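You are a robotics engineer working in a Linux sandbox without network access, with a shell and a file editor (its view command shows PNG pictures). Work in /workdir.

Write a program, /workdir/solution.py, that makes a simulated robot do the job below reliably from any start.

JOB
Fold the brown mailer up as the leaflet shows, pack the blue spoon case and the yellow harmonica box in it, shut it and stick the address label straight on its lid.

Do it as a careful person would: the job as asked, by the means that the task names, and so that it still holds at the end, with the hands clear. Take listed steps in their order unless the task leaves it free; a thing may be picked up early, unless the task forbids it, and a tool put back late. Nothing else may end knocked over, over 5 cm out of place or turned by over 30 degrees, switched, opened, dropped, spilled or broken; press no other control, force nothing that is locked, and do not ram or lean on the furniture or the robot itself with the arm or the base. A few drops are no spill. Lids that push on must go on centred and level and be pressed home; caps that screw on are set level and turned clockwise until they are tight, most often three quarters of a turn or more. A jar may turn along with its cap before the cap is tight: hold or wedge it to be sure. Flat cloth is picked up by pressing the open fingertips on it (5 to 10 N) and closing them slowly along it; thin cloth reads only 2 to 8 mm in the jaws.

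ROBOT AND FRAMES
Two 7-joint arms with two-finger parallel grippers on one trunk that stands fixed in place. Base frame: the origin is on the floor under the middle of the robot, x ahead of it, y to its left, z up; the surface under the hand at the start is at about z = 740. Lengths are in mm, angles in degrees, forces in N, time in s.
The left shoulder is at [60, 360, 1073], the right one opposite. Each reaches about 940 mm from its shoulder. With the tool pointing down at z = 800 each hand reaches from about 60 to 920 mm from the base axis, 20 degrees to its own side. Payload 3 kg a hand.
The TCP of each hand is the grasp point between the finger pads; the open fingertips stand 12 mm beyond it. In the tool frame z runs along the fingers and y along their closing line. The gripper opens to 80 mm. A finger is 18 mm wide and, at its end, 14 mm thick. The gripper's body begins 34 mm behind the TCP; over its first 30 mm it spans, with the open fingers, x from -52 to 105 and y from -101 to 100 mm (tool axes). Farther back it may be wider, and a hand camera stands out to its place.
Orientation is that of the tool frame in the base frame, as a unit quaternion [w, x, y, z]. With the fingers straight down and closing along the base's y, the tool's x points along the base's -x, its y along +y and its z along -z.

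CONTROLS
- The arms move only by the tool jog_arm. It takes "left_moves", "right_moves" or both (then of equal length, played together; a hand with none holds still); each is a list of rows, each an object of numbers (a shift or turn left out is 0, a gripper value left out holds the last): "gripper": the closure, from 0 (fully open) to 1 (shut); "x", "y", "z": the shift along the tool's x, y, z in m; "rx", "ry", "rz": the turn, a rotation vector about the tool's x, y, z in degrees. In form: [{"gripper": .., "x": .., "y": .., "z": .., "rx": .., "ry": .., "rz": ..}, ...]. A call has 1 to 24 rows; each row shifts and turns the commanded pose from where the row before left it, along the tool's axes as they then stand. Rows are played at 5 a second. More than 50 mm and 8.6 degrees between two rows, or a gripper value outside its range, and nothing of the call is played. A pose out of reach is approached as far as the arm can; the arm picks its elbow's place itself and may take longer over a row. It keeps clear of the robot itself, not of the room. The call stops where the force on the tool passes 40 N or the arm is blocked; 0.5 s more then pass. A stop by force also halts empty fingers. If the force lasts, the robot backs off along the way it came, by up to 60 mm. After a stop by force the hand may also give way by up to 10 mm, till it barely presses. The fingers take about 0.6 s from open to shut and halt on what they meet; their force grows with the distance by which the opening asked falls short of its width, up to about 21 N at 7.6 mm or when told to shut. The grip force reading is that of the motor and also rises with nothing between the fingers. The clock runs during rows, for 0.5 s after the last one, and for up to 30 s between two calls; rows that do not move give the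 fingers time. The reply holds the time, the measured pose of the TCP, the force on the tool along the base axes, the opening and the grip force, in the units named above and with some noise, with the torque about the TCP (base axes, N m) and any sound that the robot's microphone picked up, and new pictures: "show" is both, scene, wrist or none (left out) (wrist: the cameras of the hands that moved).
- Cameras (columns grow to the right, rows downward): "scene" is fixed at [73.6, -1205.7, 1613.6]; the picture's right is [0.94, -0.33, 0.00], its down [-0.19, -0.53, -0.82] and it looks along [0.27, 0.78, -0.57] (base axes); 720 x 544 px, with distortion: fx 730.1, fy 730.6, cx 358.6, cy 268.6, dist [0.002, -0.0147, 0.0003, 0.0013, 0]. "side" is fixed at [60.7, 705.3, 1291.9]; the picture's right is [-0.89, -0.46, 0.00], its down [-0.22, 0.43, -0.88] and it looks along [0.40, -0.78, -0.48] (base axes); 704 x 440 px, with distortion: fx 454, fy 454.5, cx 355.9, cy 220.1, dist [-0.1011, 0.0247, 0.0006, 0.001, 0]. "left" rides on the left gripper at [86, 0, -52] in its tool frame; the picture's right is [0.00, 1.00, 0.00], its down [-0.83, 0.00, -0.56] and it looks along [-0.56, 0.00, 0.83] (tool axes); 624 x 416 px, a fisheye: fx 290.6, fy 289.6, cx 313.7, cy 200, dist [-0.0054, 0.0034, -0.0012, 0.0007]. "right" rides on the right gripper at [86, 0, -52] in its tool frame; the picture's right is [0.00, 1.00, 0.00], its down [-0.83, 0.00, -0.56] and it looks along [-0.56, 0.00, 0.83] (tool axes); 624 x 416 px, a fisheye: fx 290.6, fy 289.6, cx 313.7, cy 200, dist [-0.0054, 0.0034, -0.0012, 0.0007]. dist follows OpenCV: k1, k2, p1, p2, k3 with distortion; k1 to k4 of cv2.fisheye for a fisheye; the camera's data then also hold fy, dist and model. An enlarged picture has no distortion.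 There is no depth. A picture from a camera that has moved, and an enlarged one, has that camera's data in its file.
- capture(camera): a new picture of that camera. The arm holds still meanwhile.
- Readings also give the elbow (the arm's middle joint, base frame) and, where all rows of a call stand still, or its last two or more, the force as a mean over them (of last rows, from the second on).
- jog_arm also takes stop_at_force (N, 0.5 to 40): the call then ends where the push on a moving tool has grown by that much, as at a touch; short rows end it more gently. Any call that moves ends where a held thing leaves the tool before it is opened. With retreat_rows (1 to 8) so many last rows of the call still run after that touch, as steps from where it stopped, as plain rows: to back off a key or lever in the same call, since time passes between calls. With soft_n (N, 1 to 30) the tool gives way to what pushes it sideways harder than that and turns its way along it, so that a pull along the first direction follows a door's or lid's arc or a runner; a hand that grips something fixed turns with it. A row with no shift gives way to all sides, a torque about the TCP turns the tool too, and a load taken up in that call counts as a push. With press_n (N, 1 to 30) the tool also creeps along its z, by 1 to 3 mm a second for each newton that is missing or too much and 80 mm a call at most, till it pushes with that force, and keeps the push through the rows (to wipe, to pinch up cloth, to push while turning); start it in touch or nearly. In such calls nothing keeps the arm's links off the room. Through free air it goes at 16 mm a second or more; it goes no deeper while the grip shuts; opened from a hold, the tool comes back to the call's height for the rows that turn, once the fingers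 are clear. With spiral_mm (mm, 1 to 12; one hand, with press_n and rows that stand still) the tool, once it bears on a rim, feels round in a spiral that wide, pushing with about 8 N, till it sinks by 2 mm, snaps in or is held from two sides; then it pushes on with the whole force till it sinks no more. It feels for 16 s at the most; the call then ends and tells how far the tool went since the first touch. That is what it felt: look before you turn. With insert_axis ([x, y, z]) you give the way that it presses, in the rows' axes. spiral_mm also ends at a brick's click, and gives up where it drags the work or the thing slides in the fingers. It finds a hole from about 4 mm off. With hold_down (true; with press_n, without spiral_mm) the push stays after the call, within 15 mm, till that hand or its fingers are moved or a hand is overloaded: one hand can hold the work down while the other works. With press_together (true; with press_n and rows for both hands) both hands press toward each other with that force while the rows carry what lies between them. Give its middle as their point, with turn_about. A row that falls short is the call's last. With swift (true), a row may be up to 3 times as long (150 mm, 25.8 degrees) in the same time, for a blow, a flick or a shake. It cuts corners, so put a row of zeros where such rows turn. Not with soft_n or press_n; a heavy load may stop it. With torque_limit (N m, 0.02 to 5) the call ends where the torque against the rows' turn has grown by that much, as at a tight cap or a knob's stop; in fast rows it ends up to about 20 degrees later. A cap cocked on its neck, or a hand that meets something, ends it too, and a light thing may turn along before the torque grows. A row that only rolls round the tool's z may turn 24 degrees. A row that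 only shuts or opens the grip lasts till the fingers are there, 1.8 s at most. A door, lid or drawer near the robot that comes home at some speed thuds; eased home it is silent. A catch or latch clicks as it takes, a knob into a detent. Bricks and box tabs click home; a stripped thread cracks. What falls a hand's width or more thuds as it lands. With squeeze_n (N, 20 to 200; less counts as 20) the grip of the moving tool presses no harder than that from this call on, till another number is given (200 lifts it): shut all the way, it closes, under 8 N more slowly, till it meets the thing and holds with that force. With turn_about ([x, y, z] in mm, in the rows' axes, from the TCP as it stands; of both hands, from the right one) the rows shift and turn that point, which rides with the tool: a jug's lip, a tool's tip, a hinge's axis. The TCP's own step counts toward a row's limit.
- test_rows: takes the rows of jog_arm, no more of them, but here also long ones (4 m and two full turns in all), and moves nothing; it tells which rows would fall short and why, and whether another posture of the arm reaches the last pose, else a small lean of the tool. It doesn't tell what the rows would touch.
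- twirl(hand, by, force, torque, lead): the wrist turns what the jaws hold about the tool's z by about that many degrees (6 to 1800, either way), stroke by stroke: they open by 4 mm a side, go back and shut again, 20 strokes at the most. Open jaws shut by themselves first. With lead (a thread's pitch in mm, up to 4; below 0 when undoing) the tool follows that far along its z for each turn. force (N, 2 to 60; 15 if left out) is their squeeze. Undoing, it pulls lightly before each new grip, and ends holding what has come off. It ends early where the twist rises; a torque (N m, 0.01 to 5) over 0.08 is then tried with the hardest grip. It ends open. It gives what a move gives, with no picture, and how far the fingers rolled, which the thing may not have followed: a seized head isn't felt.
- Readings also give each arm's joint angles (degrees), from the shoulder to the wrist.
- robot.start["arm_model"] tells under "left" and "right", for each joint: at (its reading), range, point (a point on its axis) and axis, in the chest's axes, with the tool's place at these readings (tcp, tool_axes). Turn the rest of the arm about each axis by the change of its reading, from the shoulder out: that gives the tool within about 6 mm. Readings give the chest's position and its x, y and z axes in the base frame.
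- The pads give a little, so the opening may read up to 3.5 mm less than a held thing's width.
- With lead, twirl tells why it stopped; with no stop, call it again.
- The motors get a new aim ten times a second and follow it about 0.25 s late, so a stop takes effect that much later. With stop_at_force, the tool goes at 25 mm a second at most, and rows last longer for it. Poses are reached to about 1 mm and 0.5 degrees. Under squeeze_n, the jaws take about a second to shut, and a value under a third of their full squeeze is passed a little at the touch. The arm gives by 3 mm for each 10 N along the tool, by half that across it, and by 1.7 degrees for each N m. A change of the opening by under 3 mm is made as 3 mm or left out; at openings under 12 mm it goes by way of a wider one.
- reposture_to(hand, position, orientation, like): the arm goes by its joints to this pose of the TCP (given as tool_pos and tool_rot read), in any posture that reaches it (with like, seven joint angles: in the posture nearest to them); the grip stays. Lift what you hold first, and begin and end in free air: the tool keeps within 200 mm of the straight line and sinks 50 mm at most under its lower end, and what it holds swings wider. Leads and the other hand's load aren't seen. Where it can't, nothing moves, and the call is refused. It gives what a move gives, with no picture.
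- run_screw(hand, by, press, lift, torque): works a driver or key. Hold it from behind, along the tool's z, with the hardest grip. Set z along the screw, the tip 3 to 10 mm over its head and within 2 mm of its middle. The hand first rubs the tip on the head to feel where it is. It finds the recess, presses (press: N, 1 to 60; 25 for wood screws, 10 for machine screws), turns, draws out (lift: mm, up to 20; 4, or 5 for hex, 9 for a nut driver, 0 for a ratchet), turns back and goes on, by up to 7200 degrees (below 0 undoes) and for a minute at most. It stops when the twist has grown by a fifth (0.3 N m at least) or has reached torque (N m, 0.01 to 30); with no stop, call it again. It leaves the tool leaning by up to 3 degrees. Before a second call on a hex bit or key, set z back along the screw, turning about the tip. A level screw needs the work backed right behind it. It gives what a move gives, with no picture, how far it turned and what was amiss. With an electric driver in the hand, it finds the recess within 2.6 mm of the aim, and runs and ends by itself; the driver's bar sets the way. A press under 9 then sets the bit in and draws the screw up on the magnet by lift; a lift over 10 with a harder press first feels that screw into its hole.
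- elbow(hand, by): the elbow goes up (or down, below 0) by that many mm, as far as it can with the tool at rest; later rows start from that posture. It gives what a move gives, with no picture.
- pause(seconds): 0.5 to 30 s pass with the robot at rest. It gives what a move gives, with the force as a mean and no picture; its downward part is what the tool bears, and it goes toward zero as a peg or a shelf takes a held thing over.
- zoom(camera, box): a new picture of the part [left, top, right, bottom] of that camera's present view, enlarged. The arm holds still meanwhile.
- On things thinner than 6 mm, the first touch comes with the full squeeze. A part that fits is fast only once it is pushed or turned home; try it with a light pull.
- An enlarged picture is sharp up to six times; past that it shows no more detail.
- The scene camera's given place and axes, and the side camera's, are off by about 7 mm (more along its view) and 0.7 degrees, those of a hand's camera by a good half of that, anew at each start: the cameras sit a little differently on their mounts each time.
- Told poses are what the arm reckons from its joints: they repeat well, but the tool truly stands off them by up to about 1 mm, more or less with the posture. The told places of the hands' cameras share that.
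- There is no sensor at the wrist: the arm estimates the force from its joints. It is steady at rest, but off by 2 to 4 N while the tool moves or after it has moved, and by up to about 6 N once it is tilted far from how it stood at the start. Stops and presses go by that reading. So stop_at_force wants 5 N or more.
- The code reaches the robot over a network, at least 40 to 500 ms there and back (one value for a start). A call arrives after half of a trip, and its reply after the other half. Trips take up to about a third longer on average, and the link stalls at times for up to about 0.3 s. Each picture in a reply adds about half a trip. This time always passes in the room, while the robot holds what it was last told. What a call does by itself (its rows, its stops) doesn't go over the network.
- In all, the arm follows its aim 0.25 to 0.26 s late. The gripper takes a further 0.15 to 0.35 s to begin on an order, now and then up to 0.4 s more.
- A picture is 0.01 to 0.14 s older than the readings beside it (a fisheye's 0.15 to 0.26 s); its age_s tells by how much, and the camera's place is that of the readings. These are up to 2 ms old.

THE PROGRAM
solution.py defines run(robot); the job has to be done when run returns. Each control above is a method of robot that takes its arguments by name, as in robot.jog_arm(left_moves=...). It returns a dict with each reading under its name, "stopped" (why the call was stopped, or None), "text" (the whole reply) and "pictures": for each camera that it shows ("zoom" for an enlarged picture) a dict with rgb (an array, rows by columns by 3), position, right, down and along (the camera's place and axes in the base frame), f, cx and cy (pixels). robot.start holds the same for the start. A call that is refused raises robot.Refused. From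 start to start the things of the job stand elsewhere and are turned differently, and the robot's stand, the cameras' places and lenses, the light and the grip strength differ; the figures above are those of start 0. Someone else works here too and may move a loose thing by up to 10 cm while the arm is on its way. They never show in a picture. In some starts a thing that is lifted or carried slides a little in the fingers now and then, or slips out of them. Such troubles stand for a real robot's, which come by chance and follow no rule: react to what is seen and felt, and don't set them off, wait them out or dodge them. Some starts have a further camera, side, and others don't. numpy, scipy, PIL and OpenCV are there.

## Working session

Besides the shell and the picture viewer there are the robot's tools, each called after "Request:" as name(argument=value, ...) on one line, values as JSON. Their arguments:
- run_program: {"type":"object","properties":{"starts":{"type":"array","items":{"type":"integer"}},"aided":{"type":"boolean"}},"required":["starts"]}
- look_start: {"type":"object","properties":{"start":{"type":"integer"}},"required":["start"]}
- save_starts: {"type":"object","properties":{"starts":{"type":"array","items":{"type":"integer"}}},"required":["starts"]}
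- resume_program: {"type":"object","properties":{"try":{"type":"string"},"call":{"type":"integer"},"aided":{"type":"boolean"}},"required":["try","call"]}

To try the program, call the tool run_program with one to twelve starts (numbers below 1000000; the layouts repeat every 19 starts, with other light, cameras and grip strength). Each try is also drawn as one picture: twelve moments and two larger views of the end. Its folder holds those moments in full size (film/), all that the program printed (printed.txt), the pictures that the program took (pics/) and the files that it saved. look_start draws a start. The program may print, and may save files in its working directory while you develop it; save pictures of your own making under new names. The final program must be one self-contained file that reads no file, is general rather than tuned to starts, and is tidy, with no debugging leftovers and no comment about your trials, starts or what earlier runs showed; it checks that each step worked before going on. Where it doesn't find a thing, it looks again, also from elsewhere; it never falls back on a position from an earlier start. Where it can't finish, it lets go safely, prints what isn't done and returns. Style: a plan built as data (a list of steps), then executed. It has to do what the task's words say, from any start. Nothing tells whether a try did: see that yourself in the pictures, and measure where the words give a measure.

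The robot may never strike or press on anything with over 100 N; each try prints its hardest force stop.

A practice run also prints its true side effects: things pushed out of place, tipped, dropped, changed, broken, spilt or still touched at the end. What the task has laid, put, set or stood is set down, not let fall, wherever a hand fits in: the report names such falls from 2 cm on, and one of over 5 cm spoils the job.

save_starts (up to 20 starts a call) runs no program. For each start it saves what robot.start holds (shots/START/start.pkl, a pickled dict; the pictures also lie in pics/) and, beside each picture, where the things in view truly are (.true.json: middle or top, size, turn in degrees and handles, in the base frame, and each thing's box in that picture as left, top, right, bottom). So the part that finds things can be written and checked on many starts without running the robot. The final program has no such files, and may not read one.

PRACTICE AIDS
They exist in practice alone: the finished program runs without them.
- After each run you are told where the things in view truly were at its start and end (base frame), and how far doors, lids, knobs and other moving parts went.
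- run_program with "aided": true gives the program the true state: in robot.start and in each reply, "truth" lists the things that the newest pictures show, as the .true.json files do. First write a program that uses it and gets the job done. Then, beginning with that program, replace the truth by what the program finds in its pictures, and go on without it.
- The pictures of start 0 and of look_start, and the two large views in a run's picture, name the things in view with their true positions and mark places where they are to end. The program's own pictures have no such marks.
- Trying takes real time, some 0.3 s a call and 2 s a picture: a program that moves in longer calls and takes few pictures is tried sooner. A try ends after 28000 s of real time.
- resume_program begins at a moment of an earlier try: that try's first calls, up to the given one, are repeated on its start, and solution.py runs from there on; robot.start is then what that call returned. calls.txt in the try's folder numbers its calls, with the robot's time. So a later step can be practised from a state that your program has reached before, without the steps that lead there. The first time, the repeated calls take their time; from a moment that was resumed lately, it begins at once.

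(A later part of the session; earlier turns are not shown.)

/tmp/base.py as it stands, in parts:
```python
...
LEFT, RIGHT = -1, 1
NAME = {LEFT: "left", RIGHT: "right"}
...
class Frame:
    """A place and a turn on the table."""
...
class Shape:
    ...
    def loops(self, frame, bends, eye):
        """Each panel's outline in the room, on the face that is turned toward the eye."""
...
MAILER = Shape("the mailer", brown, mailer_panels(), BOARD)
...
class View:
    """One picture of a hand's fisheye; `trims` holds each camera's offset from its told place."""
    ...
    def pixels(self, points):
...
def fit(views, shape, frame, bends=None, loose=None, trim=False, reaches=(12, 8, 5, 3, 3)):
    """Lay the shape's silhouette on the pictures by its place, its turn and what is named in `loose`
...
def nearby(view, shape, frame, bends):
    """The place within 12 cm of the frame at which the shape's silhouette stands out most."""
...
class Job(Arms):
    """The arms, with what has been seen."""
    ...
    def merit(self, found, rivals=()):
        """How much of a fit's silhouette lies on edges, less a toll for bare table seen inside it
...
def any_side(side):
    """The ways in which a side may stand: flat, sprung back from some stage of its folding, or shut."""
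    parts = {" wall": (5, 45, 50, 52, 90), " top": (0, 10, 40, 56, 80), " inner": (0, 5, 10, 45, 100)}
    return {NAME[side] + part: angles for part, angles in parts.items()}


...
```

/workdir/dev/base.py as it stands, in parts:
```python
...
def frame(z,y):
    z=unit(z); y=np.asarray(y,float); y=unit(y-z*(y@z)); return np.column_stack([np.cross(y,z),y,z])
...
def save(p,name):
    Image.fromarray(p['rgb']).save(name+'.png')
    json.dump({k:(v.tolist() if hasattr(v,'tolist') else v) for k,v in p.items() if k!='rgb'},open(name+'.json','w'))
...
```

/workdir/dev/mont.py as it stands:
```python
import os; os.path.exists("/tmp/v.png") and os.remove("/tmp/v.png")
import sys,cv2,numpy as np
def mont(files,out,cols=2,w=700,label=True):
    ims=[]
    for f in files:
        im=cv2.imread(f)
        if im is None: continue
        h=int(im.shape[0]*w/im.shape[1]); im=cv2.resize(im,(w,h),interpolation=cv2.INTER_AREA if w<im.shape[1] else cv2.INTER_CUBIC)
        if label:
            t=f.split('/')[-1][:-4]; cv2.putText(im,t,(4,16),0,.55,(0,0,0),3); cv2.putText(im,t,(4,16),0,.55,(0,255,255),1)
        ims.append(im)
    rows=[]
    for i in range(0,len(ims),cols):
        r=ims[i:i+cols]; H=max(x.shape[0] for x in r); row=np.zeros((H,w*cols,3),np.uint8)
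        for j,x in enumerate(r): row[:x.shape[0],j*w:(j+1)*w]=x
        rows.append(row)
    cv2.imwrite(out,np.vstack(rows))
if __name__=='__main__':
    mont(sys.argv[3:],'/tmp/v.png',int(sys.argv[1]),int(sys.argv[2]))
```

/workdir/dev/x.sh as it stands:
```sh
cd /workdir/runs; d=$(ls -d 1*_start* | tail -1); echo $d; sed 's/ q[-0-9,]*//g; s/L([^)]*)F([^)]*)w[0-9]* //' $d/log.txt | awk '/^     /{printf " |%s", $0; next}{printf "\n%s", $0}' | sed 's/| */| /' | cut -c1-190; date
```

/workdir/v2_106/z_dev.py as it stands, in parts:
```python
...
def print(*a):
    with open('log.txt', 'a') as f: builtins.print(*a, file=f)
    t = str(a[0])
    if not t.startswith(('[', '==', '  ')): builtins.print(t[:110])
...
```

Request:
resume_program(try="106_start102", call=260, aided=true)

```text
start 102: the program ran to its end; ended at 459 s after 4 calls; force stops 2, the hardest at 40 N; side effects: sold box front is still touched; sold box left inner is still touched; picture: runs/110_start102/film.png
truly, at the start (base frame, mm): brown mailer middle [401.0, -54.0, 741.0], turned -136.0 degrees; blue spoon case middle [413.0, 251.0, 756.0], turned 121.0 degrees; brown mailer inside top [404.0, -56.0, 743.0], turned -136.0 degrees; yellow harmonica box middle [335.0, 210.0, 757.0], turned 114.0 degrees; address label middle [450.0, -449.0, 815.0], turned -122.0 degrees; brown mailer tuck flap middle [591.0, -250.0, 741.0], turned to -0.0 degrees (shut 90.0, open 0.0); label feeder middle [480.0, -468.0, 777.0], turned -122.0 degrees; brown mailer right lid wing middle [449.0, -267.0, 741.0], turned to 0.0 degrees (shut 90.0, open 0.0); brown mailer lid middle [530.0, -187.0, 741.0], turned to 0.0 degrees (shut 90.0, open 0.0); brown mailer left lid wing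 middle [613.0, -109.0, 741.0], turned to 0.0 degrees (shut 90.0, open 0.0); brown mailer back wall middle [466.0, -121.0, 741.0], turned to -0.0 degrees (shut 90.0, open 0.0); brown mailer left inner wall middle [543.0, 84.0, 741.0], turned to 0.0 degrees (shut 90.0, open 0.0); brown mailer right back ear middle [373.0, -209.0, 741.0], turned to 0.0 degrees (shut 90.0, open 0.0); brown mailer left wall top middle [520.0, 62.0, 741.0], turned to 0.0 degrees (shut 90.0, open 0.0); brown mailer left outer wall middle [496.0, 39.0, 741.0], turned to 0.0 degrees (shut 90.0, open 0.0); brown mailer left front ear middle [429.0, 102.0, 741.0], turned to -0.0 degrees (shut 90.0, open 0.0)
truly, at the end (base frame, mm): brown mailer middle [529.0, -129.0, 748.0], turned -89.0 degrees; blue spoon case middle [413.0, 251.0, 756.0], turned 121.0 degrees; brown mailer inside top [533.0, -129.0, 749.0], turned -89.0 degrees; yellow harmonica box middle [335.0, 210.0, 757.0], turned 114.0 degrees; address label middle [450.0, -449.0, 815.0], turned -122.0 degrees; brown mailer front wall middle [465.0, -129.0, 777.0], turned to 89.5 degrees (shut 90.0, open 0.0); brown mailer left wall top middle [526.0, -12.0, 803.0], turned to 2.7 degrees (shut 90.0, open 0.0); brown mailer left inner wall middle [526.0, -7.0, 835.0], turned to 1.4 degrees (shut 90.0, open 0.0); brown mailer left outer wall middle [526.0, -19.0, 771.0], turned to 80.0 degrees (shut 90.0, open 0.0); brown mailer left front ear middle [491.0, -28.0, 771.0], turned to 89.0 degrees (shut 90.0, open 0.0); brown mailer left back ear middle [562.0, -26.0, 770.0], turned to 88.9 degrees (shut 90.0, open 0.0); brown mailer right front ear middle [496.0, -228.0, 782.0], turned to 89.6 degrees (shut 90.0, open 0.0); brown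 mailer right inner wall middle [531.0, -223.0, 783.0], turned to 91.7 degrees (shut 90.0, open 0.0); brown mailer right wall top middle [532.0, -226.0, 812.0], turned to 87.6 degrees (shut 90.0, open 0.0); brown mailer right outer wall middle [531.0, -231.0, 783.0], turned to 89.5 degrees (shut 90.0, open 0.0); brown mailer left lid wing middle [592.0, -7.0, 864.0], turned to -1.4 degrees (shut 90.0, open 0.0)
truly, parts that move: brown mailer tuck flap turns from 90 (shut) to 0 (open) degrees: -0 at the start, -0 to -0 on the way, 0 at the end; brown mailer right lid wing turns from 90 (shut) to 0 (open) degrees: 0 at the start, -1.5 to 0.6 on the way, -1.4 at the end; brown mailer lid turns from 90 (shut) to 0 (open) degrees: 0 at the start, -1.2 to 8 on the way, -1 at the end; brown mailer left lid wing turns from 90 (shut) to 0 (open) degrees: 0 at the start, -1.6 to 0.2 on the way, -1.4 at the end; brown mailer back wall turns from 90 (shut) to 0 (open) degrees: -0 at the start, -0.1 to 107.5 on the way, 89.8 at the end; brown mailer left inner wall turns from 90 (shut) to 0 (open) degrees: 0 at the start, -0.1 to 6.3 on the way, 1.4 at the end; brown mailer right back ear turns from 90 (shut) to 0 (open) degrees: 0 at the start, 0 to 153.3 on the way, 89.6 at the end; brown mailer left wall top turns from 90 (shut) to 0 (open) degrees: 0 at the start, -0.1 to 7.3 on the way, 2.7 at the end
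time: 458.1
left_tool_pos: [495.4, 32.6, 802.7]
left_tool_rot: [0.004, -0.015, 0.96, -0.281]
left_contact_force: [0.6, 3.5, 6.3]
left_ft_torque: [-0.43, 0.28, -0.01]
left_width: 56.6
left_grasp_force: 0.1
left_joint angles: [8.0, 29.3, 28.7, 130.1, 69.7, 14.2, -33.8]
right_tool_pos: [464.1, -130.5, 785.5]
right_tool_rot: [-0.057, 0.714, -0.696, -0.056]
right_contact_force: [-1.1, -1.3, -2.5]
right_ft_torque: [-0.42, -0.46, 0.06]
right_width: 2.8
right_grasp_force: 23.7
right_joint angles: [36.7, 21.4, -3.8, 142.6, 40.0, 14.3, -97.0]
stops so far: 2, the hardest at 40 N
front wall=89.5; left wall top=2.7; left inner wall=1.4; left outer wall=80.0; left front ear=89.0; left back ear=88.9; right front ear=89.6; right inner wall=91.7; right wall top=87.6; right outer wall=89.5; left lid wing=-1.4; back wall=89.8
([529.0, -129.0, 747.0], -89.0, 3)
```

```bash
cd /workdir; ls runs/110_start102/pics runs/110_start102/film; P=runs/110_start102/pics; python3 dev/mont.py 2 700 $(ls $P/*.png | tail -4)
```

```text
runs/110_start102/film:
00_0s.png
01_25s.png
02_50s.png
03_79s.png
04_100s.png
05_133s.png
06_158s.png
07_204s.png
08_257s.png
09_320s.png
10_399s.png
11_459s.png

runs/110_start102/pics:
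303_scene.json
303_scene.png
304_side.json
304_side.png
305_left.json
305_left.png
306_right.json
306_right.png
```

View /tmp/v.png

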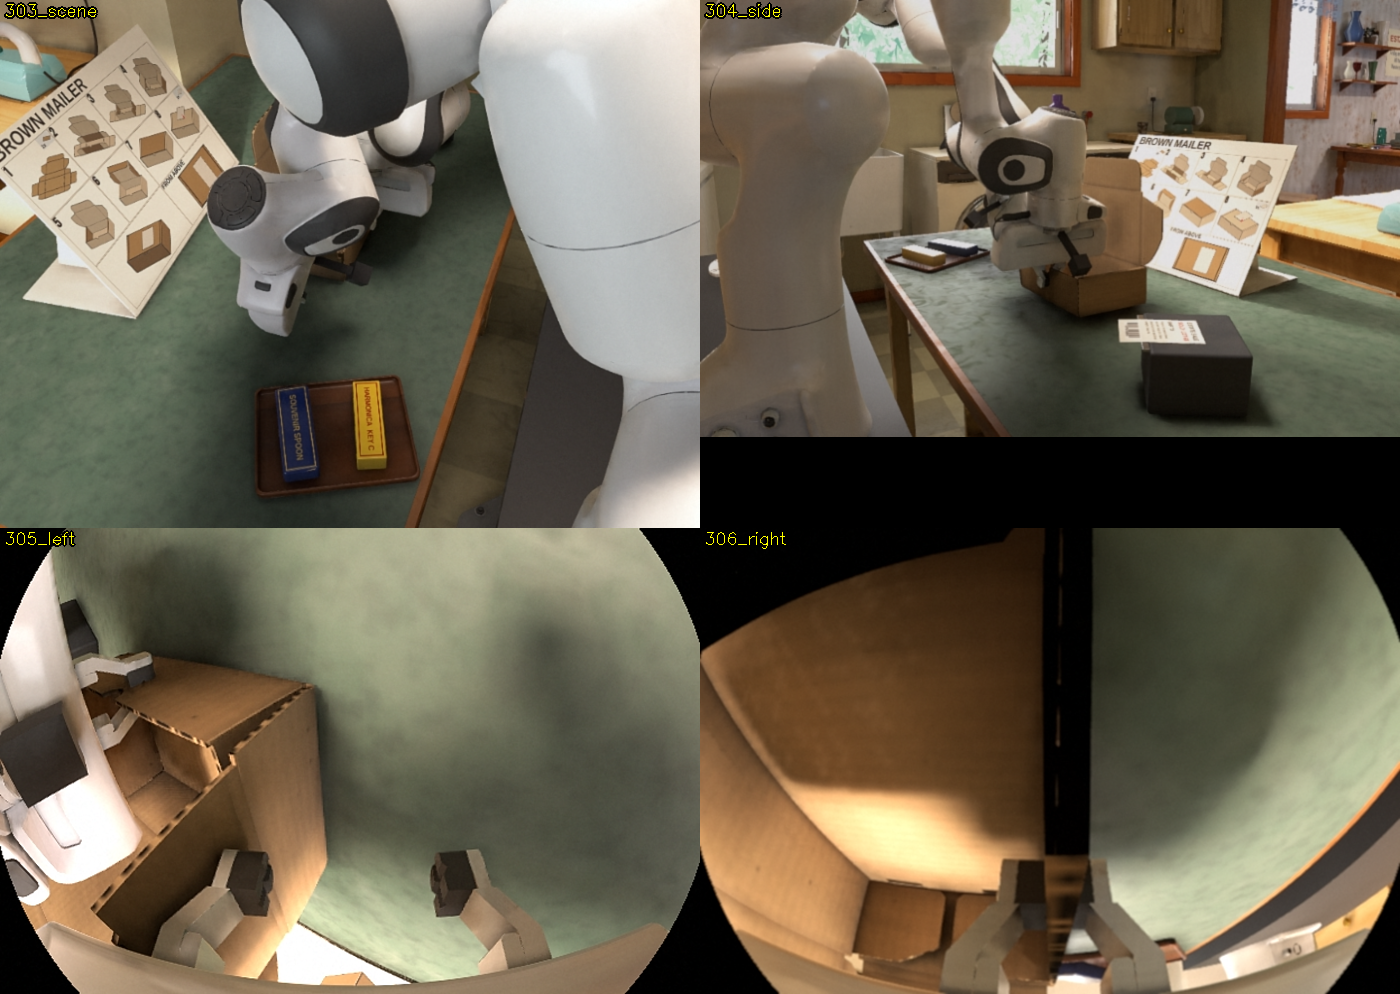

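```bash
cd /workdir; cat v2/c_sight.py | sed -n '1,330p'
```

```text
# ---------------------------------------------------------------- shapes

Panel = namedtuple("Panel", "outline parent point axis", defaults=(None, None, None))


class Shape:
    """Flat panels joined by creases. They stand out in `tint`."""

    def __init__(self, name, tint, panels, thickness=0.0):
        self.name, self.tint, self.thickness = name, tint, thickness
        self.panels = {key: panel._replace(outline=self.dotted(panel.outline)) for key, panel in panels.items()}
        self.owner = np.concatenate([[key] * len(panel.outline) for key, panel in self.panels.items()])

    @staticmethod
    def dotted(corners):
        corners = np.array(corners, float)
        sides = zip(corners, np.roll(corners, -1, 0))
        return np.array([a + (b - a) * t for a, b in sides for t in span(0, 1, 5 / np.linalg.norm(b - a))[:-1]])

    def loops(self, frame, bends, eye):
        """Each panel's outline in the room, on the face that is turned toward the eye."""
        placed, loops = {None: (frame.R, frame.origin)}, []
        for key, panel in self.panels.items():
            R, shift = placed[panel.parent]
            if bends.get(key):
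                bend = turn(*np.multiply(panel.axis, bends[key]))
                R, shift = R @ bend, shift + R @ (panel.point - bend @ panel.point)
            placed[key] = R, shift
            loop = panel.outline @ R.T + shift
            loops.append(loop + R[:, 2] * math.copysign(self.thickness / 2, (eye - loop[0]) @ R[:, 2]))
        return loops


def oblong(u0, u1, v0, v1):
    return [(u0, v0), (u1, v0), (u1, v1), (u0, v1)]


def mailer_panels():
    def across(outline, parent, v):
        return Panel([(a, b, BOARD / 2) for a, b in outline], parent, (0, v, BOARD / 2), (np.sign(v), 0, 0))

    def along(side, outline, parent, u):
        return Panel([(side * a, b, BOARD / 2) for a, b in outline], parent, (side * u, 0, BOARD / 2), (0, -side, 0))

    notch = [(10 * cos(a), 10 * sin(a) - 123) for a in (180, 135, 90, 45, 0)]
    corner = [(88, 247.7), (88, 278), (85, 288.5), (77, 296.5), (66, 299.2)]
    ear = [(100, 66), (160, 66), (160, 104.3), (133, 120.5), (100, 121)]
    tab = [(169.1, 61), (226, 59), (226, 45), (229, 45), (229, 22), (226, 22)]
    wing = [(92, 240.2), (142, 222.2), (142, 182), (138, 169.5), (126.3, 150), (112, 133), (92, 126)]
    panels = {
        "base": across(oblong(-103.3, 103.3, -64, 64), None, 64),
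        "front": across([(-100, -123), *notch, (100, -123), (100, -64), (-100, -64)], "base", -64),
        "back": across(oblong(-100, 100, 64, 123), "base", 64),
        "lid": across(oblong(-92, 92, 123, 247.7), "back", 123),
        "tuck": across(corner + [(-a, b) for a, b in corner[::-1]], "lid", 247.7)}
    for side, name in NAME.items():
        panels.update({
            name + " front ear": along(side, [(a, -b) for a, b in ear], "front", 100),
            name + " back ear": along(side, ear, "back", 100),
            name + " wall": along(side, oblong(103.3, 162.3, -66, 66), "base", 103.3),
            name + " top": along(side, oblong(162.3, 169.1, -61, 61), name + " wall", 162.3),
            name + " inner": along(side, tab + [(a, -b) for a, b in tab[::-1]], name + " top", 169.1),
            name + " wing": along(side, wing, "lid", 92)})
    return panels


def block(name, tint, length, width, height=0.0, rounding=0.0):
    u, v = length / 2 - rounding, width / 2 - rounding
    plan = oblong(-u, u, -v, v)
    faces = {"top": Panel([(u, v, height) for u, v in plan])}
    for k in range(4 if height else 0):
        a, b = plan[k - 1], plan[k]
        faces[f"side {k}"] = Panel([(*a, 0), (*b, 0), (*b, height), (*a, height)])
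    shape = Shape(name, tint, faces)
    shape.width, shape.height = width, height
    return shape


def brown(red, green, blue):
    return np.clip(190 * (red - 0.85 * green) / (green + 40), 0, 60)


def navy(red, green, blue):
    """Blue, and the gilt border next to it."""
    body = np.clip(blue - red, 0, 25)
    gilt = 2 * np.minimum(green - 0.72 * red, red - green + 10)
    return np.clip(gilt, body, cv2.dilate(body, np.ones((9, 9), np.uint8)))


def yellow(red, green, blue):
    return np.maximum(green - 0.7 * blue, 0)


def white(red, green, blue):
    return blue


MAILER = Shape("the mailer", brown, mailer_panels(), BOARD)
SPOON_CASE = block("the spoon case", navy, 120, 42, 22, rounding=1)
HARMONICA_BOX = block("the harmonica box", yellow, 110, 34, 24)
LABEL = block("the label", white, 66, 95)


# ---------------------------------------------------------------- sight

Fit = namedtuple("Fit", "frame bends support")


class View:
    """One picture of a hand's fisheye; `trims` holds each camera's offset from its told place."""

    def __init__(self, picture, side, trims):
        self.lens, self.side, self.trims = picture, side, trims
        self.rgb = cv2.GaussianBlur(np.asarray(picture["rgb"], np.float32), (0, 0), 0.6)
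        self.axes = np.column_stack([picture[key] for key in ("right", "down", "along")])
        self.eye = np.array(picture["position"], float)

    def pixels(self, points):
        trim = self.trims[self.side]
        x, y, z = np.moveaxis(((points - self.eye) @ self.axes - trim[:3]) @ turn(*trim[3:]), -1, 0)
        off = np.hypot(x, y) + 1e-9
        angle = np.minimum(np.arctan2(off, z), 1.6)
        scale = angle * np.polyval([*self.lens["dist"][::-1], 1], angle ** 2) / off
        return np.stack([self.lens["cx"] + self.lens["f"] * x * scale,
                         self.lens["cy"] + self.lens["fy"] * y * scale], -1)

    @staticmethod
    def sample(image, pixels):
        pixels = pixels.astype(np.float32)
        return cv2.remap(image, pixels[..., 0], pixels[..., 1], cv2.INTER_LINEAR, borderValue=(np.nan,) * 3)

    def tinted(self, shape):
        """The picture in the shape's tint, with print and creases smoothed away."""
        return cv2.morphologyEx(shape.tint(*cv2.split(self.rgb)), cv2.MORPH_CLOSE, np.ones((7, 7), np.uint8))

    def surfaces(self, mailer):
        """1 where the picture shows card, -1 where it shows the table, whose colour is taken beside the mailer."""
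        red, green, blue = np.moveaxis(cv2.GaussianBlur(self.rgb, (0, 0), 1.0) + 4, -1, 0)
        warmth, chill = np.log(red / green), np.log(blue / green)
        beside = cv2.dilate(mailer, np.ones((31, 31))) > cv2.dilate(mailer, np.ones((9, 9)))
        if not beside.any():
            return 0 * mailer
        warmth, chill = warmth - np.percentile(warmth[beside], 35), chill - np.median(chill[beside])
        burnt = red > 0.92 * np.percentile(red, 99.8)
        table = (warmth < 0.07) & (chill < 0.2) & ~burnt
        card = (burnt | (warmth > 0.17)) & (warmth < 0.6) & (chill < 0.1)
        return np.float32(card) - table

    def face(self, frame, margin):
        """The print on the frame's plane, a pixel to the mm, as large as the label and a margin round it."""
        u, v = np.meshgrid(np.arange(-33 - margin, 34 + margin), np.arange(-47 - margin, 48 + margin))
        grey = self.sample(self.rgb[..., 1], self.pixels(frame.world(np.dstack([u, v, 0 * u]))))
        grey[np.isnan(grey)] = np.median(np.nan_to_num(grey))
        return cv2.GaussianBlur(grey, (0, 0), 1) / (cv2.GaussianBlur(grey, (0, 0), 5) + 1)

    def cover(self, loops):
        mask = np.zeros(self.rgb.shape[:2], np.uint8)
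        for loop in loops:
            cv2.fillPoly(mask, [np.round(self.pixels(loop) * 8).astype(np.int32)], 1, shift=3)
        return mask.astype(np.float32)

    def edges(self, shape, frame, bends, reach):
        """For the shape's silhouette: its points' numbers, their normals, and the edge seen near each."""
        loops = shape.loops(frame, bends, self.eye)
        rings = [self.pixels(loop) for loop in loops]
        spots = np.concatenate(rings)
        normals = np.concatenate([np.roll(ring, 1, 0) - np.roll(ring, -1, 0) for ring in rings])[:, ::-1] * (1, -1)
        normals /= np.linalg.norm(normals, axis=1, keepdims=True) + 1e-9
        line = lambda steps: spots[:, None] + normals[:, None] * np.reshape(steps, (1, -1, 1))
        covered = self.sample(self.cover(loops), line([-5, -2.5, 2.5, 5])) @ np.array([0.25, 0.25, -0.25, -0.25])
        normals *= np.sign(np.nan_to_num(covered))[:, None]
        steps = np.arange(-reach - 2, reach + 2.1, 0.5)
        profile = self.sample(self.tinted(shape), line(steps))
        drop = np.nan_to_num(profile[:, :-6] - profile[:, 6:])
        peak = np.clip(drop.argmax(1), 1, drop.shape[1] - 2)
        before, top, after = (drop[np.arange(len(drop)), peak + k] for k in (-1, 0, 1))
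        found = steps[peak + 3] + 0.25 * (after - before) / np.maximum(2 * top - before - after, 1e-3)
        found[(top < 7) | (top < np.maximum(before, after))] = np.nan
        chosen = np.flatnonzero(np.abs(covered) > 0.45)
        return chosen, normals[chosen], (spots + normals * found[:, None])[chosen]


def fit(views, shape, frame, bends=None, loose=None, trim=False, reaches=(12, 8, 5, 3, 3)):
    """Lay the shape's silhouette on the pictures by its place, its turn and what is named in `loose`
    (bends, or "z" for its height, each with its spread); with `trim`, also by the cameras' offsets."""
    bends, loose = bends or {}, loose or {}
    spread = np.array([30, 30, 10, 1, *loose.values(), *([3, 3, 3, 0.4, 0.4, 0.4] * 2 if trim else [])], float)

    def posed(x):
        change = dict(zip(loose, x[4:]))
        if trim:
            views[0].trims.update({LEFT: x[-12:-6], RIGHT: x[-6:]})
        return (frame.at(x[0], x[1], change.get("z", 0), x[2]),
                {key: bends.get(key, 0) + change.get(key, 0) for key in shape.panels})

    def misses(x):
        place = posed(x)
        return np.concatenate([((seen - view.pixels(np.concatenate(shape.loops(*place, view.eye))[chosen]))
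                                * normals).sum(1) - x[3] for view, (chosen, normals, seen) in zip(views, edges)])

    x = np.zeros(len(spread))
    for reach in reaches:
        edges = [view.edges(shape, *posed(x), reach) for view in views]
        soft = reach / 4
        x = least_squares(lambda x: np.r_[soft * np.arctan(np.nan_to_num(misses(x)) / soft), x / spread],
                          x, x_scale=spread, max_nfev=8).x
    hits = np.abs(np.nan_to_num(misses(x), nan=9)) < 1.5
    owners = np.concatenate([shape.owner[chosen] for chosen, _, _ in edges])
    support = {key: hits[owners == key].mean() for key in shape.panels if (owners == key).sum() >= 5}
    return Fit(*posed(x), {**support, "all": hits.sum() / max(len(hits), 30)})


def nearby(view, shape, frame, bends):
    """The place within 12 cm of the frame at which the shape's silhouette stands out most."""
    chosen, normals, _ = view.edges(shape, frame, bends, 2)
    points = frame.local(np.concatenate(shape.loops(frame, bends, view.eye))[chosen])
    image, astride = view.tinted(shape), normals[:, None] * [[-5], [5]]

    def contrast(place):
        return np.nansum(view.sample(image, view.pixels(place.world(points))[:, None] + astride) @ np.float32([1, -1]))

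    shifts = span(-120, 120, 6)
    return max((frame.at(u, v, 0, yaw) for u, v, yaw in itertools.product(shifts, shifts, span(-18, 18, 6))),
               key=contrast)


def recognise(view, face, frame):
    """The frame near the given one, and in its plane, where the picture shows this face; or None."""
    scores = {yaw: cv2.matchTemplate(view.face(frame.at(0, 0, 0, yaw), 25), face, cv2.TM_CCOEFF_NORMED)
              for yaw in span(-30, 30, 1)}
    yaw = max(scores, key=lambda yaw: scores[yaw].max())
    _, score, _, corner = cv2.minMaxLoc(scores[yaw])
    shift = np.array(corner) - np.array(scores[yaw].shape[::-1]) // 2
    #@ print('      face %.2f' % score, shift, yaw)
    return frame.at(0, 0, 0, yaw).at(*shift) if score > 0.45 else None


CELL = 4.0
GRID = np.stack(np.meshgrid(np.arange(140, 1000, CELL), np.arange(-760, 640, CELL)), -1)
REACH = {side: (GRID[..., 0] > 250) & (GRID[..., 0] < 770) & (side * GRID[..., 1] < -60) for side in NAME}


def plan_view(view, image, z):
    """The image as it falls on the level plane z above the table, over GRID."""
    return view.sample(image, view.pixels(np.dstack([GRID, np.full(GRID.shape[:2], TABLE + z)])))


def footprint(outlines):
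    """The cells of GRID under the outlines."""
    mask = np.zeros(GRID.shape[:2], np.uint8)
    for outline in outlines:
        cv2.fillPoly(mask, [np.round((outline[:, :2] - GRID[0, 0]) / CELL).astype(np.int32)], 1)
    return mask > 0


def stencil(outlines, radius):
    """The outlines (x, y about the middle) drawn in cells."""
    half = math.ceil(radius / CELL)
    mask = np.zeros((2 * half + 1,) * 2, np.uint8)
    for outline in outlines:
        cv2.fillPoly(mask, [np.round((outline[:, :2] / CELL + half) * 8).astype(np.int32)], 1, shift=3)
    return mask


def candidates(views, shape, z, period, allowed=True):
    """For each view, the two places on the plane z where the shape's outline stands out most; best first."""
    flat = shape.loops(Frame(0, 0, 0), {}, UP * 2000)
    radius = np.linalg.norm(np.concatenate(flat)[:, :2], axis=1).max() + 5 * CELL
    top = np.concatenate(flat)[:, 2].max() - TABLE
    kernels = {}
    for yaw in np.arange(0, period, 6.0):
        inside = stencil([loop @ turn(z=yaw).T for loop in flat], radius)
        rim = inside - cv2.erode(inside, np.ones((9, 9), np.uint8))
        ring = cv2.dilate(inside, np.ones((7, 7), np.uint8)) - inside
        kernels[yaw] = np.float32(rim / rim.sum() - ring / ring.sum())
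    found = []
    for view in views:
        image = plan_view(view, view.tinted(shape), z + top)
        seen = np.isfinite(image)
        image[~seen] = np.nanmedian(image)
        scores = np.array([cv2.filter2D(image, -1, kernel) * (seen & allowed) for kernel in kernels.values()])
        for _ in range(2):
            k, row, column = np.unravel_index(scores.argmax(), scores.shape)
            found.append((scores.max(), Frame(*GRID[row, column], list(kernels)[k], z), view))
            scores[:, np.linalg.norm(GRID - GRID[row, column], axis=-1) < radius] = 0
    return [(frame, view) for _, frame, view in sorted(found, key=lambda entry: -entry[0])]
```

```bash
cd /workdir; for s in 102 100; do sed 's/ q[-0-9,]*//g' runs/107_start$s/log.txt | awk '/^== 7 /{f=1} f' | cut -c1-170; done; cat runs/106_start102/pics/313_left.json | head -c 700
```

```text
== 7 fold the right side (call 157, 286 s) 
      site [524. -52.] blocked 0
[161] look    sup 0.66/0.65 moved(0 -0|-0.1) lid~-1 | box(-2 0 2|-0|0) 
[165] righted L(-101 23 38)F(-2 2 -0)w3 R(75 -64 47)F(1 -3 2)w3 box(-2 0 2|-0|0) back=91
[172] look    sup 0.68/0.67 moved(-0 -2|-0.4) back~90 | box(-0 1 1|0|0) 
[175] look    sup 0.62/0.62 moved(-8 3|2.0) | box(2 2 2|0|24) lwall=24
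      rolls 90 23/90:0.38 15/89:-0.41 5/88:-0.78 23/90:0.39 23/69:-0.03 23/53:-0.20
[177] rolled  L(-116 24 36)F(-1 0 6)w3 R(255 -29 102)F(-1 0 2)w0 box(-7 5 43|2|24) 
[181] astride L(-100 25 39)F(-2 1 1)w3 R(93 -29 62)F(1 -1 5)w57 box(2 5 2|2|0) lwall=10 rwall=90 rtop=73 rinne=12
  TEXT[183] stopped in row 5 (right hand): the held thing left the tool; the commanded pose is now the measured one
[184] 240     L(-101 25 38)F(-1 2 -1)w3 R(89 -28 31)F(1 -3 5)w36 box(1 5 1|2|0) rtop=99 rinne=47
[185] 250     L(-101 25 38)F(-2 2 1)w3 R(93 -29 30)F(-1 -1 4)w26 box(1 5 1|1|0) rinne=59
[188] shut    L(-101 25 39)F(-0 2 1)w3 R(100 -29 36)F(0 -3 2)w15 box(2 5 4|1|1) rtop=75 rinne=97
[189] z12     L(-101 25 38)F(0 3 0)w3 R(99 -29 32)F(2 -10 27)w14 box(1 5 1|1|0) rtop=71 rinne=102
[192] seated  L(-101 24 39)F(-0 2 1)w3 R(99 -28 29)F(1 -4 22)w16 box(2 5 1|2|0) rtop=74 rinne=98
[194] shut    L(-101 25 39)F(-2 2 1)w3 R(100 -30 34)F(2 -1 0)w9 box(-0 4 3|1|1) rtop=71 rinne=109
[195] z16     L(-102 26 38)F(-2 3 0)w3 R(100 -29 30)F(1 -3 9)w9 box(-0 5 1|1|0) 
[196] z12     L(-102 26 39)F(-2 4 0)w3 R(100 -29 30)F(2 -6 20)w9 box(-1 5 2|1|0) rtop=72 rinne=108
  TEXT[197] heard: click, click
[197] z8      L(-102 26 39)F(-2 4 0)w3 R(100 -29 30)F(3 -8 27)w9 box(-1 5 2|1|0) rtop=80 rinne=101
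[199] seated  L(-101 24 39)F(-0 1 -1)w3 R(98 -28 28)F(-0 -4 19)w16 box(1 4 1|1|0) rtop=89 rinne=91
[206] look    sup 0.52/0.52 moved(-2 2|1.2) lid~-1 | box(3 2 2|-0|0) 
      shows right wall 0.54 of 2627
== 8 fold the left side (call 206, 373 s) 
[211] pinch   L(-98 24 39)F(2 -1 1)w3 R(76 -64 48)F(-1 2 1)w3 box(3 1 2|-0|0) 
[217] look    sup 0.55/0.55 moved(6 -0|0.5) lid~-2 | box(-4 -0 2|-1|0) 
[220] look    sup 0.58/0.12 moved(3 0|-1.5) | box(1 -0 2|1|24) 
      rolls 90 23/90:0.12 15/90:-0.43 5/90:-0.79
[222] rolled  L(-256 -28 101)F(-0 1 1)w0 R(91 -65 57)F(-1 -1 1)w3 box(5 -1 44|-1|24) 
[226] astride L(-94 -29 61)F(-2 1 3)w57 R(70 -65 48)F(0 0 2)w3 box(-4 1 1|-1|0) linne=11 ltop=76 lwall=90
[228] 240     L(-90 -29 31)F(-2 1 2)w36 R(70 -65 48)F(3 -1 1)w3 box(-3 1 2|-1|0) linne=47 ltop=99
[229] 250     L(-94 -28 30)F(-3 2 -0)w27 R(70 -65 48)F(3 -1 1)w3 box(-3 1 2|-1|0) linne=59
[232] shut    L(-101 -28 36)F(-4 1 -1)w16 R(69 -65 48)F(2 -1 1)w3 box(-4 1 3|-1|1) linne=95 ltop=76
[233] z12     L(-100 -28 33)F(-5 -5 18)w15 R(70 -65 48)F(2 0 0)w3 box(-3 1 1|-1|0) linne=98 ltop=72
[234] z8      L(-100 -28 32)F(-6 -7 26)w15 R(70 -65 48)F(3 0 0)w3 box(-3 1 1|-1|0) 
  TEXT[237] stopped in row 2 (left hand): the held thing left the tool; the commanded pose is now the measured one
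[238] seated  L(-99 -28 30)F(-7 -4 21)w17 R(70 -65 48)F(2 1 1)w3 box(-3 1 2|-1|0) linne=109 ltop=70
[240] shut    L(-101 -29 33)F(-7 1 0)w9 R(71 -64 48)F(5 -1 3)w3 box(-2 1 2|-1|0) linne=111
[241] z16     L(-101 -28 31)F(-10 1 9)w9 R(72 -65 48)F(4 0 1)w3 box(-1 1 1|-1|0) 
[242] z12     L(-101 -28 31)F(-12 -1 18)w9 R(72 -65 48)F(5 -0 1)w3 box(-1 1 2|-1|0) 
[243] z8      L(-101 -28 31)F(-14 -5 27)w9 R(72 -65 48)F(5 0 1)w3 box(-1 1 2|-1|0) linne=106 ltop=74
  TEXT[244] heard: click, click
[244] z6      L(-101 -28 30)F(-15 -5 28)w9 R(72 -65 48)F(5 0 1)w3 box(-1 1 2|-1|0) linne=101 ltop=80
[246] seated  L(-98 -28 28)F(-8 -4 19)w18 R(70 -65 48)F(1 1 0)w3 box(-2 1 2|-1|0) linne=94 ltop=86
[252] look    sup 0.59/0.59 moved(-2 -0|-0.7) lid~-2 | box(-1 1 2|0|0) 
      shows left wall 0.91 of 2617
The mailer is folded, packed, shut and labelled.
== 7 fold the right side (call 152, 314 s) 
      site [528.   0.] blocked 0
[156] look    sup 0.68/0.68 moved(0 -0|-0.1) lid~-0 | box(-0 0 2|1|0) 
[160] righted L(-101 23 38)F(-1 -1 3)w3 R(76 -64 46)F(2 1 -1)w3 box(-0 0 2|1|0) back=90
[167] look    sup 0.80/0.80 moved(0 -1|0.3) back~89 | box(-0 0 1|0|0) 
[170] look    sup 0.75/0.75 moved(-8 1|0.4) | box(1 1 2|-0|23) lwall=23
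      rolls 89 23/89:0.45 15/90:-0.57 5/88:-0.82 23/89:0.45 23/66:-0.10 23/50:-0.26
[172] rolled  L(-116 24 37)F(1 -1 6)w3 R(256 -28 100)F(1 3 -1)w0 box(-8 1 43|1|23) 
[176] astride L(-101 25 38)F(-2 0 5)w3 R(93 -29 60)F(2 1 2)w58 box(-1 -1 1|-1|0) lwall=10 rwall=90 rtop=75 rinne=11
[178] 240     L(-100 24 38)F(1 -1 4)w3 R(88 -29 30)F(1 2 1)w35 box(-0 0 1|-1|0) rtop=99 rinne=49
[179] 250     L(-100 24 38)F(0 -1 3)w3 R(92 -28 30)F(-2 2 1)w26 box(-0 0 1|0|0) rinne=59
[182] shut    L(-100 24 38)F(0 -1 4)w3 R(99 -28 36)F(-1 1 -2)w13 box(1 0 3|0|1) rtop=71 rinne=103
[183] z12     L(-101 24 38)F(0 -0 4)w3 R(100 -27 29)F(5 -2 15)w9 box(-0 1 1|0|0) rtop=77
  TEXT[184] heard: click, click
[184] z8      L(-101 24 38)F(-0 0 3)w3 R(100 -27 29)F(5 -3 23)w9 box(-0 1 1|0|0) rtop=81 rinne=100
[186] seated  L(-101 24 38)F(-1 -0 4)w3 R(98 -28 28)F(0 -3 15)w16 box(-0 0 1|0|0) rtop=88 rinne=91
[193] look    sup 0.51/0.50 moved(-2 -1|-0.5) lid~-2 | box(2 2 2|1|0) 
      shows right wall 0.82 of 2730
== 8 fold the left side (call 193, 396 s) 
[197] pinch   L(-98 24 38)F(0 -1 4)w3 R(75 -64 48)F(-1 3 -0)w3 box(2 0 1|-0|0) 
[203] look    sup 0.48/0.48 moved(3 0|-0.1) | box(-1 -0 2|-0|0) 
[206] look    sup 0.60/0.21 moved(6 -0|-0.4) | box(1 0 2|0|24) 
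      rolls 90 23/90:0.21 15/90:-0.43 5/90:-0.75
[208] rolled  L(-255 -29 100)F(-0 0 2)w0 R(94 -64 56)F(2 1 -1)w3 box(8 0 43|-0|24) 
[212] astride L(-93 -29 60)F(-1 1 3)w58 R(72 -64 48)F(3 2 -2)w3 box(-0 1 2|-0|0) linne=11 ltop=77 lwall=90
[214] 240     L(-89 -30 30)F(1 1 3)w35 R(72 -64 48)F(1 2 -2)w3 box(-1 -0 2|-0|0) linne=49 ltop=99
[215] 250     L(-93 -29 29)F(2 -1 2)w26 R(71 -64 48)F(-0 3 -2)w3 box(-1 1 2|-0|0) linne=60
[218] shut    L(-100 -29 36)F(1 -0 -2)w12 R(72 -64 48)F(3 1 -0)w3 box(-1 -0 3|-0|1) linne=106 ltop=70
  TEXT[219] heard: click, click
[219] z12     L(-100 -28 30)F(-4 -3 17)w10 R(73 -64 48)F(4 2 -2)w3 box(-0 1 2|-0|0) linne=100 ltop=81
[221] seated  L(-98 -29 28)F(-1 -5 16)w16 R(72 -64 48)F(1 2 -2)w3 box(-1 1 2|-0|0) linne=91 ltop=88
[228] look    sup 0.58/0.58 moved(-1 0|-0.4) lid~-2 | box(-0 -1 2|0|0) 
      shows left wall 0.90 of 2525
The mailer is folded, packed, shut and labelled.
{"position": [547.4, 167.3, 1033.9], "right": [1.0, 0.0018, -0.0019], "down": [0.0026, -0.8244, 0.566], "along": [-0.0006, -0.566, -0.8244], "f": 290.6, "cx": 313.7, "cy": 200.0, "fy": 289.6, "dist": [-0.0054, 0.0034, -0.0012, 0.0007], "model": "fisheye", "age_s": 0.215}
```

```bash
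cd /workdir; cat > dev/off.py <<'E'
import json,pickle,numpy as np,cv2,sys
from PIL import Image
exec(open('/tmp/base.py').read())
def load(d,names,trims):
    vs=[]
    for n in names:
        p=json.load(open(f'{d}/pics/{n}.json')); p['rgb']=np.array(Image.open(f'{d}/pics/{n}.png').convert('RGB')); vs.append(View(p,LEFT if 'left' in n else RIGHT,trims))
    return vs
def state(f):
    st=pickle.load(open(f,'rb')); job=Job.__new__(Job); job.__dict__.update(st); F=Frame(0,0,0); F.origin,F.R=st['box']; job.box=F; return job
def draw(views,r,tag):
    out=[]
    for view in views:
        im=np.ascontiguousarray(view.lens['rgb']).copy()
        for l in MAILER.loops(r.frame,r.bends,view.eye): cv2.polylines(im,[np.round(view.pixels(l)*8).astype(np.int32)],True,(255,0,255),1,cv2.LINE_AA,3)
        f=f'/tmp/{tag}{NAME[view.side][0]}.png'; Image.fromarray(im).save(f); out.append(f)
    return out
def tell(job,f): return '%.2f/%.2f (%.0f %.0f %.1f) '%(f.support['all'],job.merit(f),*f.frame.origin[:2],f.frame.yaw)+' '.join(f'{k}={f.bends[k]:.0f}' for k in ('left wall','left top','left inner','right wall','lid','back'))
E
cat > /tmp/t.py <<'E'
exec(open('/workdir/dev/off.py').read())
job=state('runs/107_start102/state8.pkl'); job.box=Frame(527,-55,-89.3)
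views=job.views=load('runs/106_start102',['313_left','314_right'],job.trims)
loose=any_side(LEFT); spreads={k:8 for k in loose}; guesses=[{**job.bends,**dict(zip(loose,a))} for a in zip(*loose.values())]
fits=[fit(views,MAILER,job.box,b,spreads) for b in guesses]
for f in fits: print(tell(job,f))
start=nearby(views[0],MAILER,job.box,max(fits,key=job.merit).bends); print(start.origin,start.yaw)
fits+=[fit(views,MAILER,start,b,spreads) for b in guesses]
for f in fits[5:]: print(tell(job,f), '%.2f'%job.merit(f,fits))
best=max(fits,key=lambda o:job.merit(o,fits)); print('best',tell(job,best)); draw(views,best,'a')
E
python3 /tmp/t.py; P=runs/106_start102/pics; python3 dev/mont.py 2 700 /tmp/al.png /tmp/ar.png $P/327_left.png $P/328_right.png; cat v2/f_pack.py
```

```text
0.19/-0.54 (531 -75 -88.5) left wall=13 left top=4 left inner=3 right wall=90 lid=-1 back=90
0.16/-0.29 (527 -71 -86.9) left wall=45 left top=10 left inner=5 right wall=90 lid=-1 back=90
0.20/-0.16 (528 -73 -86.7) left wall=51 left top=42 left inner=12 right wall=90 lid=-1 back=90
0.19/-0.14 (527 -70 -86.8) left wall=59 left top=59 left inner=49 right wall=90 lid=-1 back=90
0.15/-0.14 (531 -74 -88.2) left wall=86 left top=80 left inner=100 right wall=90 lid=-1 back=90
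[ 534.02578029 -138.92042905  740.        ] -89.30000000000001
0.64/0.58 (532 -128 -86.6) left wall=41 left top=0 left inner=-2 right wall=90 lid=-1 back=90 0.52
0.69/0.69 (532 -129 -86.6) left wall=43 left top=6 left inner=-3 right wall=90 lid=-1 back=90 0.64
0.59/0.57 (532 -128 -86.8) left wall=40 left top=33 left inner=2 right wall=90 lid=-1 back=90 0.48
0.56/0.55 (532 -128 -86.9) left wall=72 left top=54 left inner=41 right wall=90 lid=-1 back=90 0.28
0.54/0.54 (532 -128 -86.9) left wall=106 left top=80 left inner=100 right wall=90 lid=-1 back=90 0.21
best 0.69/0.69 (532 -129 -86.6) left wall=43 left top=6 left inner=-3 right wall=90 lid=-1 back=90
# ---------------------------------------------------------------- the lid

LID_AT_REST = 25    # how far over level the lid stands once it has been laid back
LID_HELD = 5        # and how far while its wings are folded
OPEN_LID = {"lid": 8, "tuck": 12}
ANY_OPEN_LID = {"lid": (0, -20, -42, -65), "tuck": (0, 20, 42, 64)}
ANY_LID = {"lid": (-65, -40, -18, 8, 30, 55, 90), "tuck": (64, 60, 58, 68, 75, 80, 90)}


def lid_frame(box, rise):
    """The mailer's frame turned with the lid, which stands `rise` over level behind the box."""
    return box.tipped((0, 64, HINGE), u=rise)


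def tuck_grip(box, side, rise, slope, width=0, out=0):
    """The jaws along the tuck flap, which stands `slope` over level."""
    flap = lid_frame(box, rise).tipped((0, 188.7, HINGE), u=slope - rise - 90)
    return flap.tool(side, (52, 188.7, HINGE + 36 + out), 0, (8, 0), width, TCP)


def take_tuck(job, side, slope):
    rise = 90 + job.bends["lid"]
    job.travel({side: tuck_grip(job.box, side, rise, slope, 70, 45)}, 210)
    job.go(side, tuck_grip(job.box, side, rise, slope, 70), step=15)
    job.grip(side, 0)
    job.wait(0.5)
    job.holds[side] = "tuck"
    #@ job.log('tuck')
    require(1.5 < job.pose(side).width < 6, "the tuck flap is not in the jaws")
    return rise


def lay_lid_back(job):
    """Bend the lid far back, out of the way of the hands; that also creases its tuck flap."""
    carry(job, RIGHT, job.site(BOX_ROOM, 470, 0), UPRIGHT_LID)
    rise = take_tuck(job, LEFT, 90)
    job.go(LEFT, *(tuck_grip(job.box, LEFT, a, 92) for a in span(rise, -22, 6)))
    job.wait(2)
    #@ job.log('back')
    job.go(LEFT, *(tuck_grip(job.box, LEFT, a, 92) for a in span(-22, LID_HELD, 6)))
    require(1.5 < job.pose(LEFT).width < 6, "the tuck flap has slipped out of the jaws")


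def fold_wing(job, side):
    """The other hand holds the lid level by its tuck flap; this one folds the wing far over."""
    release(job, side)
    if job.holds[-side] != "tuck":
        rise = take_tuck(job, -side, 92)
        job.go(-side, *(tuck_grip(job.box, -side, a, 92) for a in span(rise, LID_HELD, 5)))
    lid, wing = lid_frame(job.box, LID_HELD), NAME[side] + " wing"

    def finger(u, z, lean=35):
        return lid.tool(side, (u, 142, HINGE + z), 0, (lean, 0), 0, (-9, 0, TIP))

    def fold(a):
        return finger(*arc((92, 0), 39, a), np.interp(a, [45, 110, 160], [35, 25, 5]))

    job.travel({side: finger(160, 30)}, 130)
    job.go(side, finger(155, -22), finger(128, -22), step=12)
    job.go(side, finger(127, 0), finger(122, 26), step=6)
    job.go(side, *map(fold, span(45, 160, 8)))
    job.wait(3)
    #@ job.log('wing')
    job.go(side, *map(fold, span(150, 70, 10)), finger(160, 80, 25))
    job.bends[wing] = 95
    release(job, -side)
    job.look(loose=OPEN_LID)
    require(job.shows({wing: 95}, {wing: 30}), f"the {wing} does not stand")


# ---------------------------------------------------------------- packing

def hold_rim(job, side):
    """Steady the box under a fingertip on its side wall."""
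    hold = job.box.tool(side, (101.5, -44, RIM), 0, (38, 0), 0, (9, 0, TIP))
    if job.holds[side] != "rim" or np.linalg.norm(job.pose(side).p - hold.p) > 5:
        job.travel({side: hold._replace(p=hold.p + 25 * UP)}, 120)
        job.press({side: hold}, 9)
        job.holds[side] = "rim"


def over(frame, height, width=80):
    """The left hand above a thing that lies along the frame's u."""
    return frame.at(0, 0, 0, wrap(frame.yaw + 60, 180) - 60 - frame.yaw).tool(LEFT, (0, 0, height), 0, width=width)


def pick(job, shape):
    """Take one of the goods near its top, so that the hand will clear the box's rim; gives the pose of the grip."""
    for _ in range(3):
        place = find(job, shape, LEFT, TRAY, lambda place: over(place, 110))
        job.go(LEFT, over(place, shape.height + 20, shape.width + 22))
        close = fit(job.photograph(LEFT), shape, place, loose={"z": 3}, reaches=(12, 8, 5, 3))
        #@ print('      close support %.2f' % close.support['all'], place.local(close.frame.origin)); job.spotted(shape, close.frame)
        if close.support["all"] > 0.15 and close.frame.near(place, 10, 6):
            break
    grip = over(place, shape.height - 12, shape.width + 22)
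    job.go(LEFT, grip, step=12)
    job.grip(LEFT, 0)
    job.wait(0.5)
    #@ job.log('got', 0)
    require(has(job, shape), f"{shape.name} is not in the jaws")
    job.holds[LEFT] = shape.name
    return grip


def has(job, shape):
    return abs(job.pose(LEFT).width - shape.width + 1) < 4


def pack(job, shape, v):
    """Set one of the goods down on the box's floor, at v."""
    if job.holds[RIGHT] != "rim":
        release(job, RIGHT)
    job.look(loose=OPEN_LID)
    hold_rim(job, RIGHT)
    grip = pick(job, shape)

    def inside(z, width=0, out=0):
        return job.box.tool(LEFT, (out, v, BOARD + shape.height - 12 + z), 0, width=width)

    try:
        job.go(LEFT, job.shifted(LEFT, 25 * UP), step=10)
        job.travel({LEFT: inside(75, out=250)}, 90)
        job.go(LEFT, inside(75), step=30)
        job.go(LEFT, inside(25), step=10)
        job.go(LEFT, inside(3), step=5)
        #@ job.log('down')
        require(has(job, shape), f"{shape.name} has slipped out of the jaws")
    except Trouble:
        if has(job, shape):
            job.travel({LEFT: grip._replace(width=0)}, 190, step=15)
        raise
    job.holds[LEFT] = None
    job.grip(LEFT, shape.width + 5)
    job.go(LEFT, inside(20, None), step=8)
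    job.go(LEFT, inside(85, None), step=15)
    #@ job.log('put'); job.spotted(shape, job.box)


def push_back(job, shape, v):
    """Slide what lies in the box to v, to make room for the fingers."""
    def fingers(v, z):
        return job.box.tool(LEFT, (0, v, z), 0, width=0)

    end = v - shape.width / 2 - 13
    job.look(loose=OPEN_LID)
    hold_rim(job, RIGHT)
    job.travel({LEFT: fingers(-31, 80)}, 105)
    job.go(LEFT, fingers(-31, 70))
    job.go(LEFT, fingers(-31, 19), step=10)
    job.go(LEFT, fingers(end, 19), step=4)
    #@ job.log('pushed')
    job.go(LEFT, fingers(end - 6, 19), fingers(end - 6, 100), step=15)
    #@ job.log('up'); job.spotted(shape, job.box)
```

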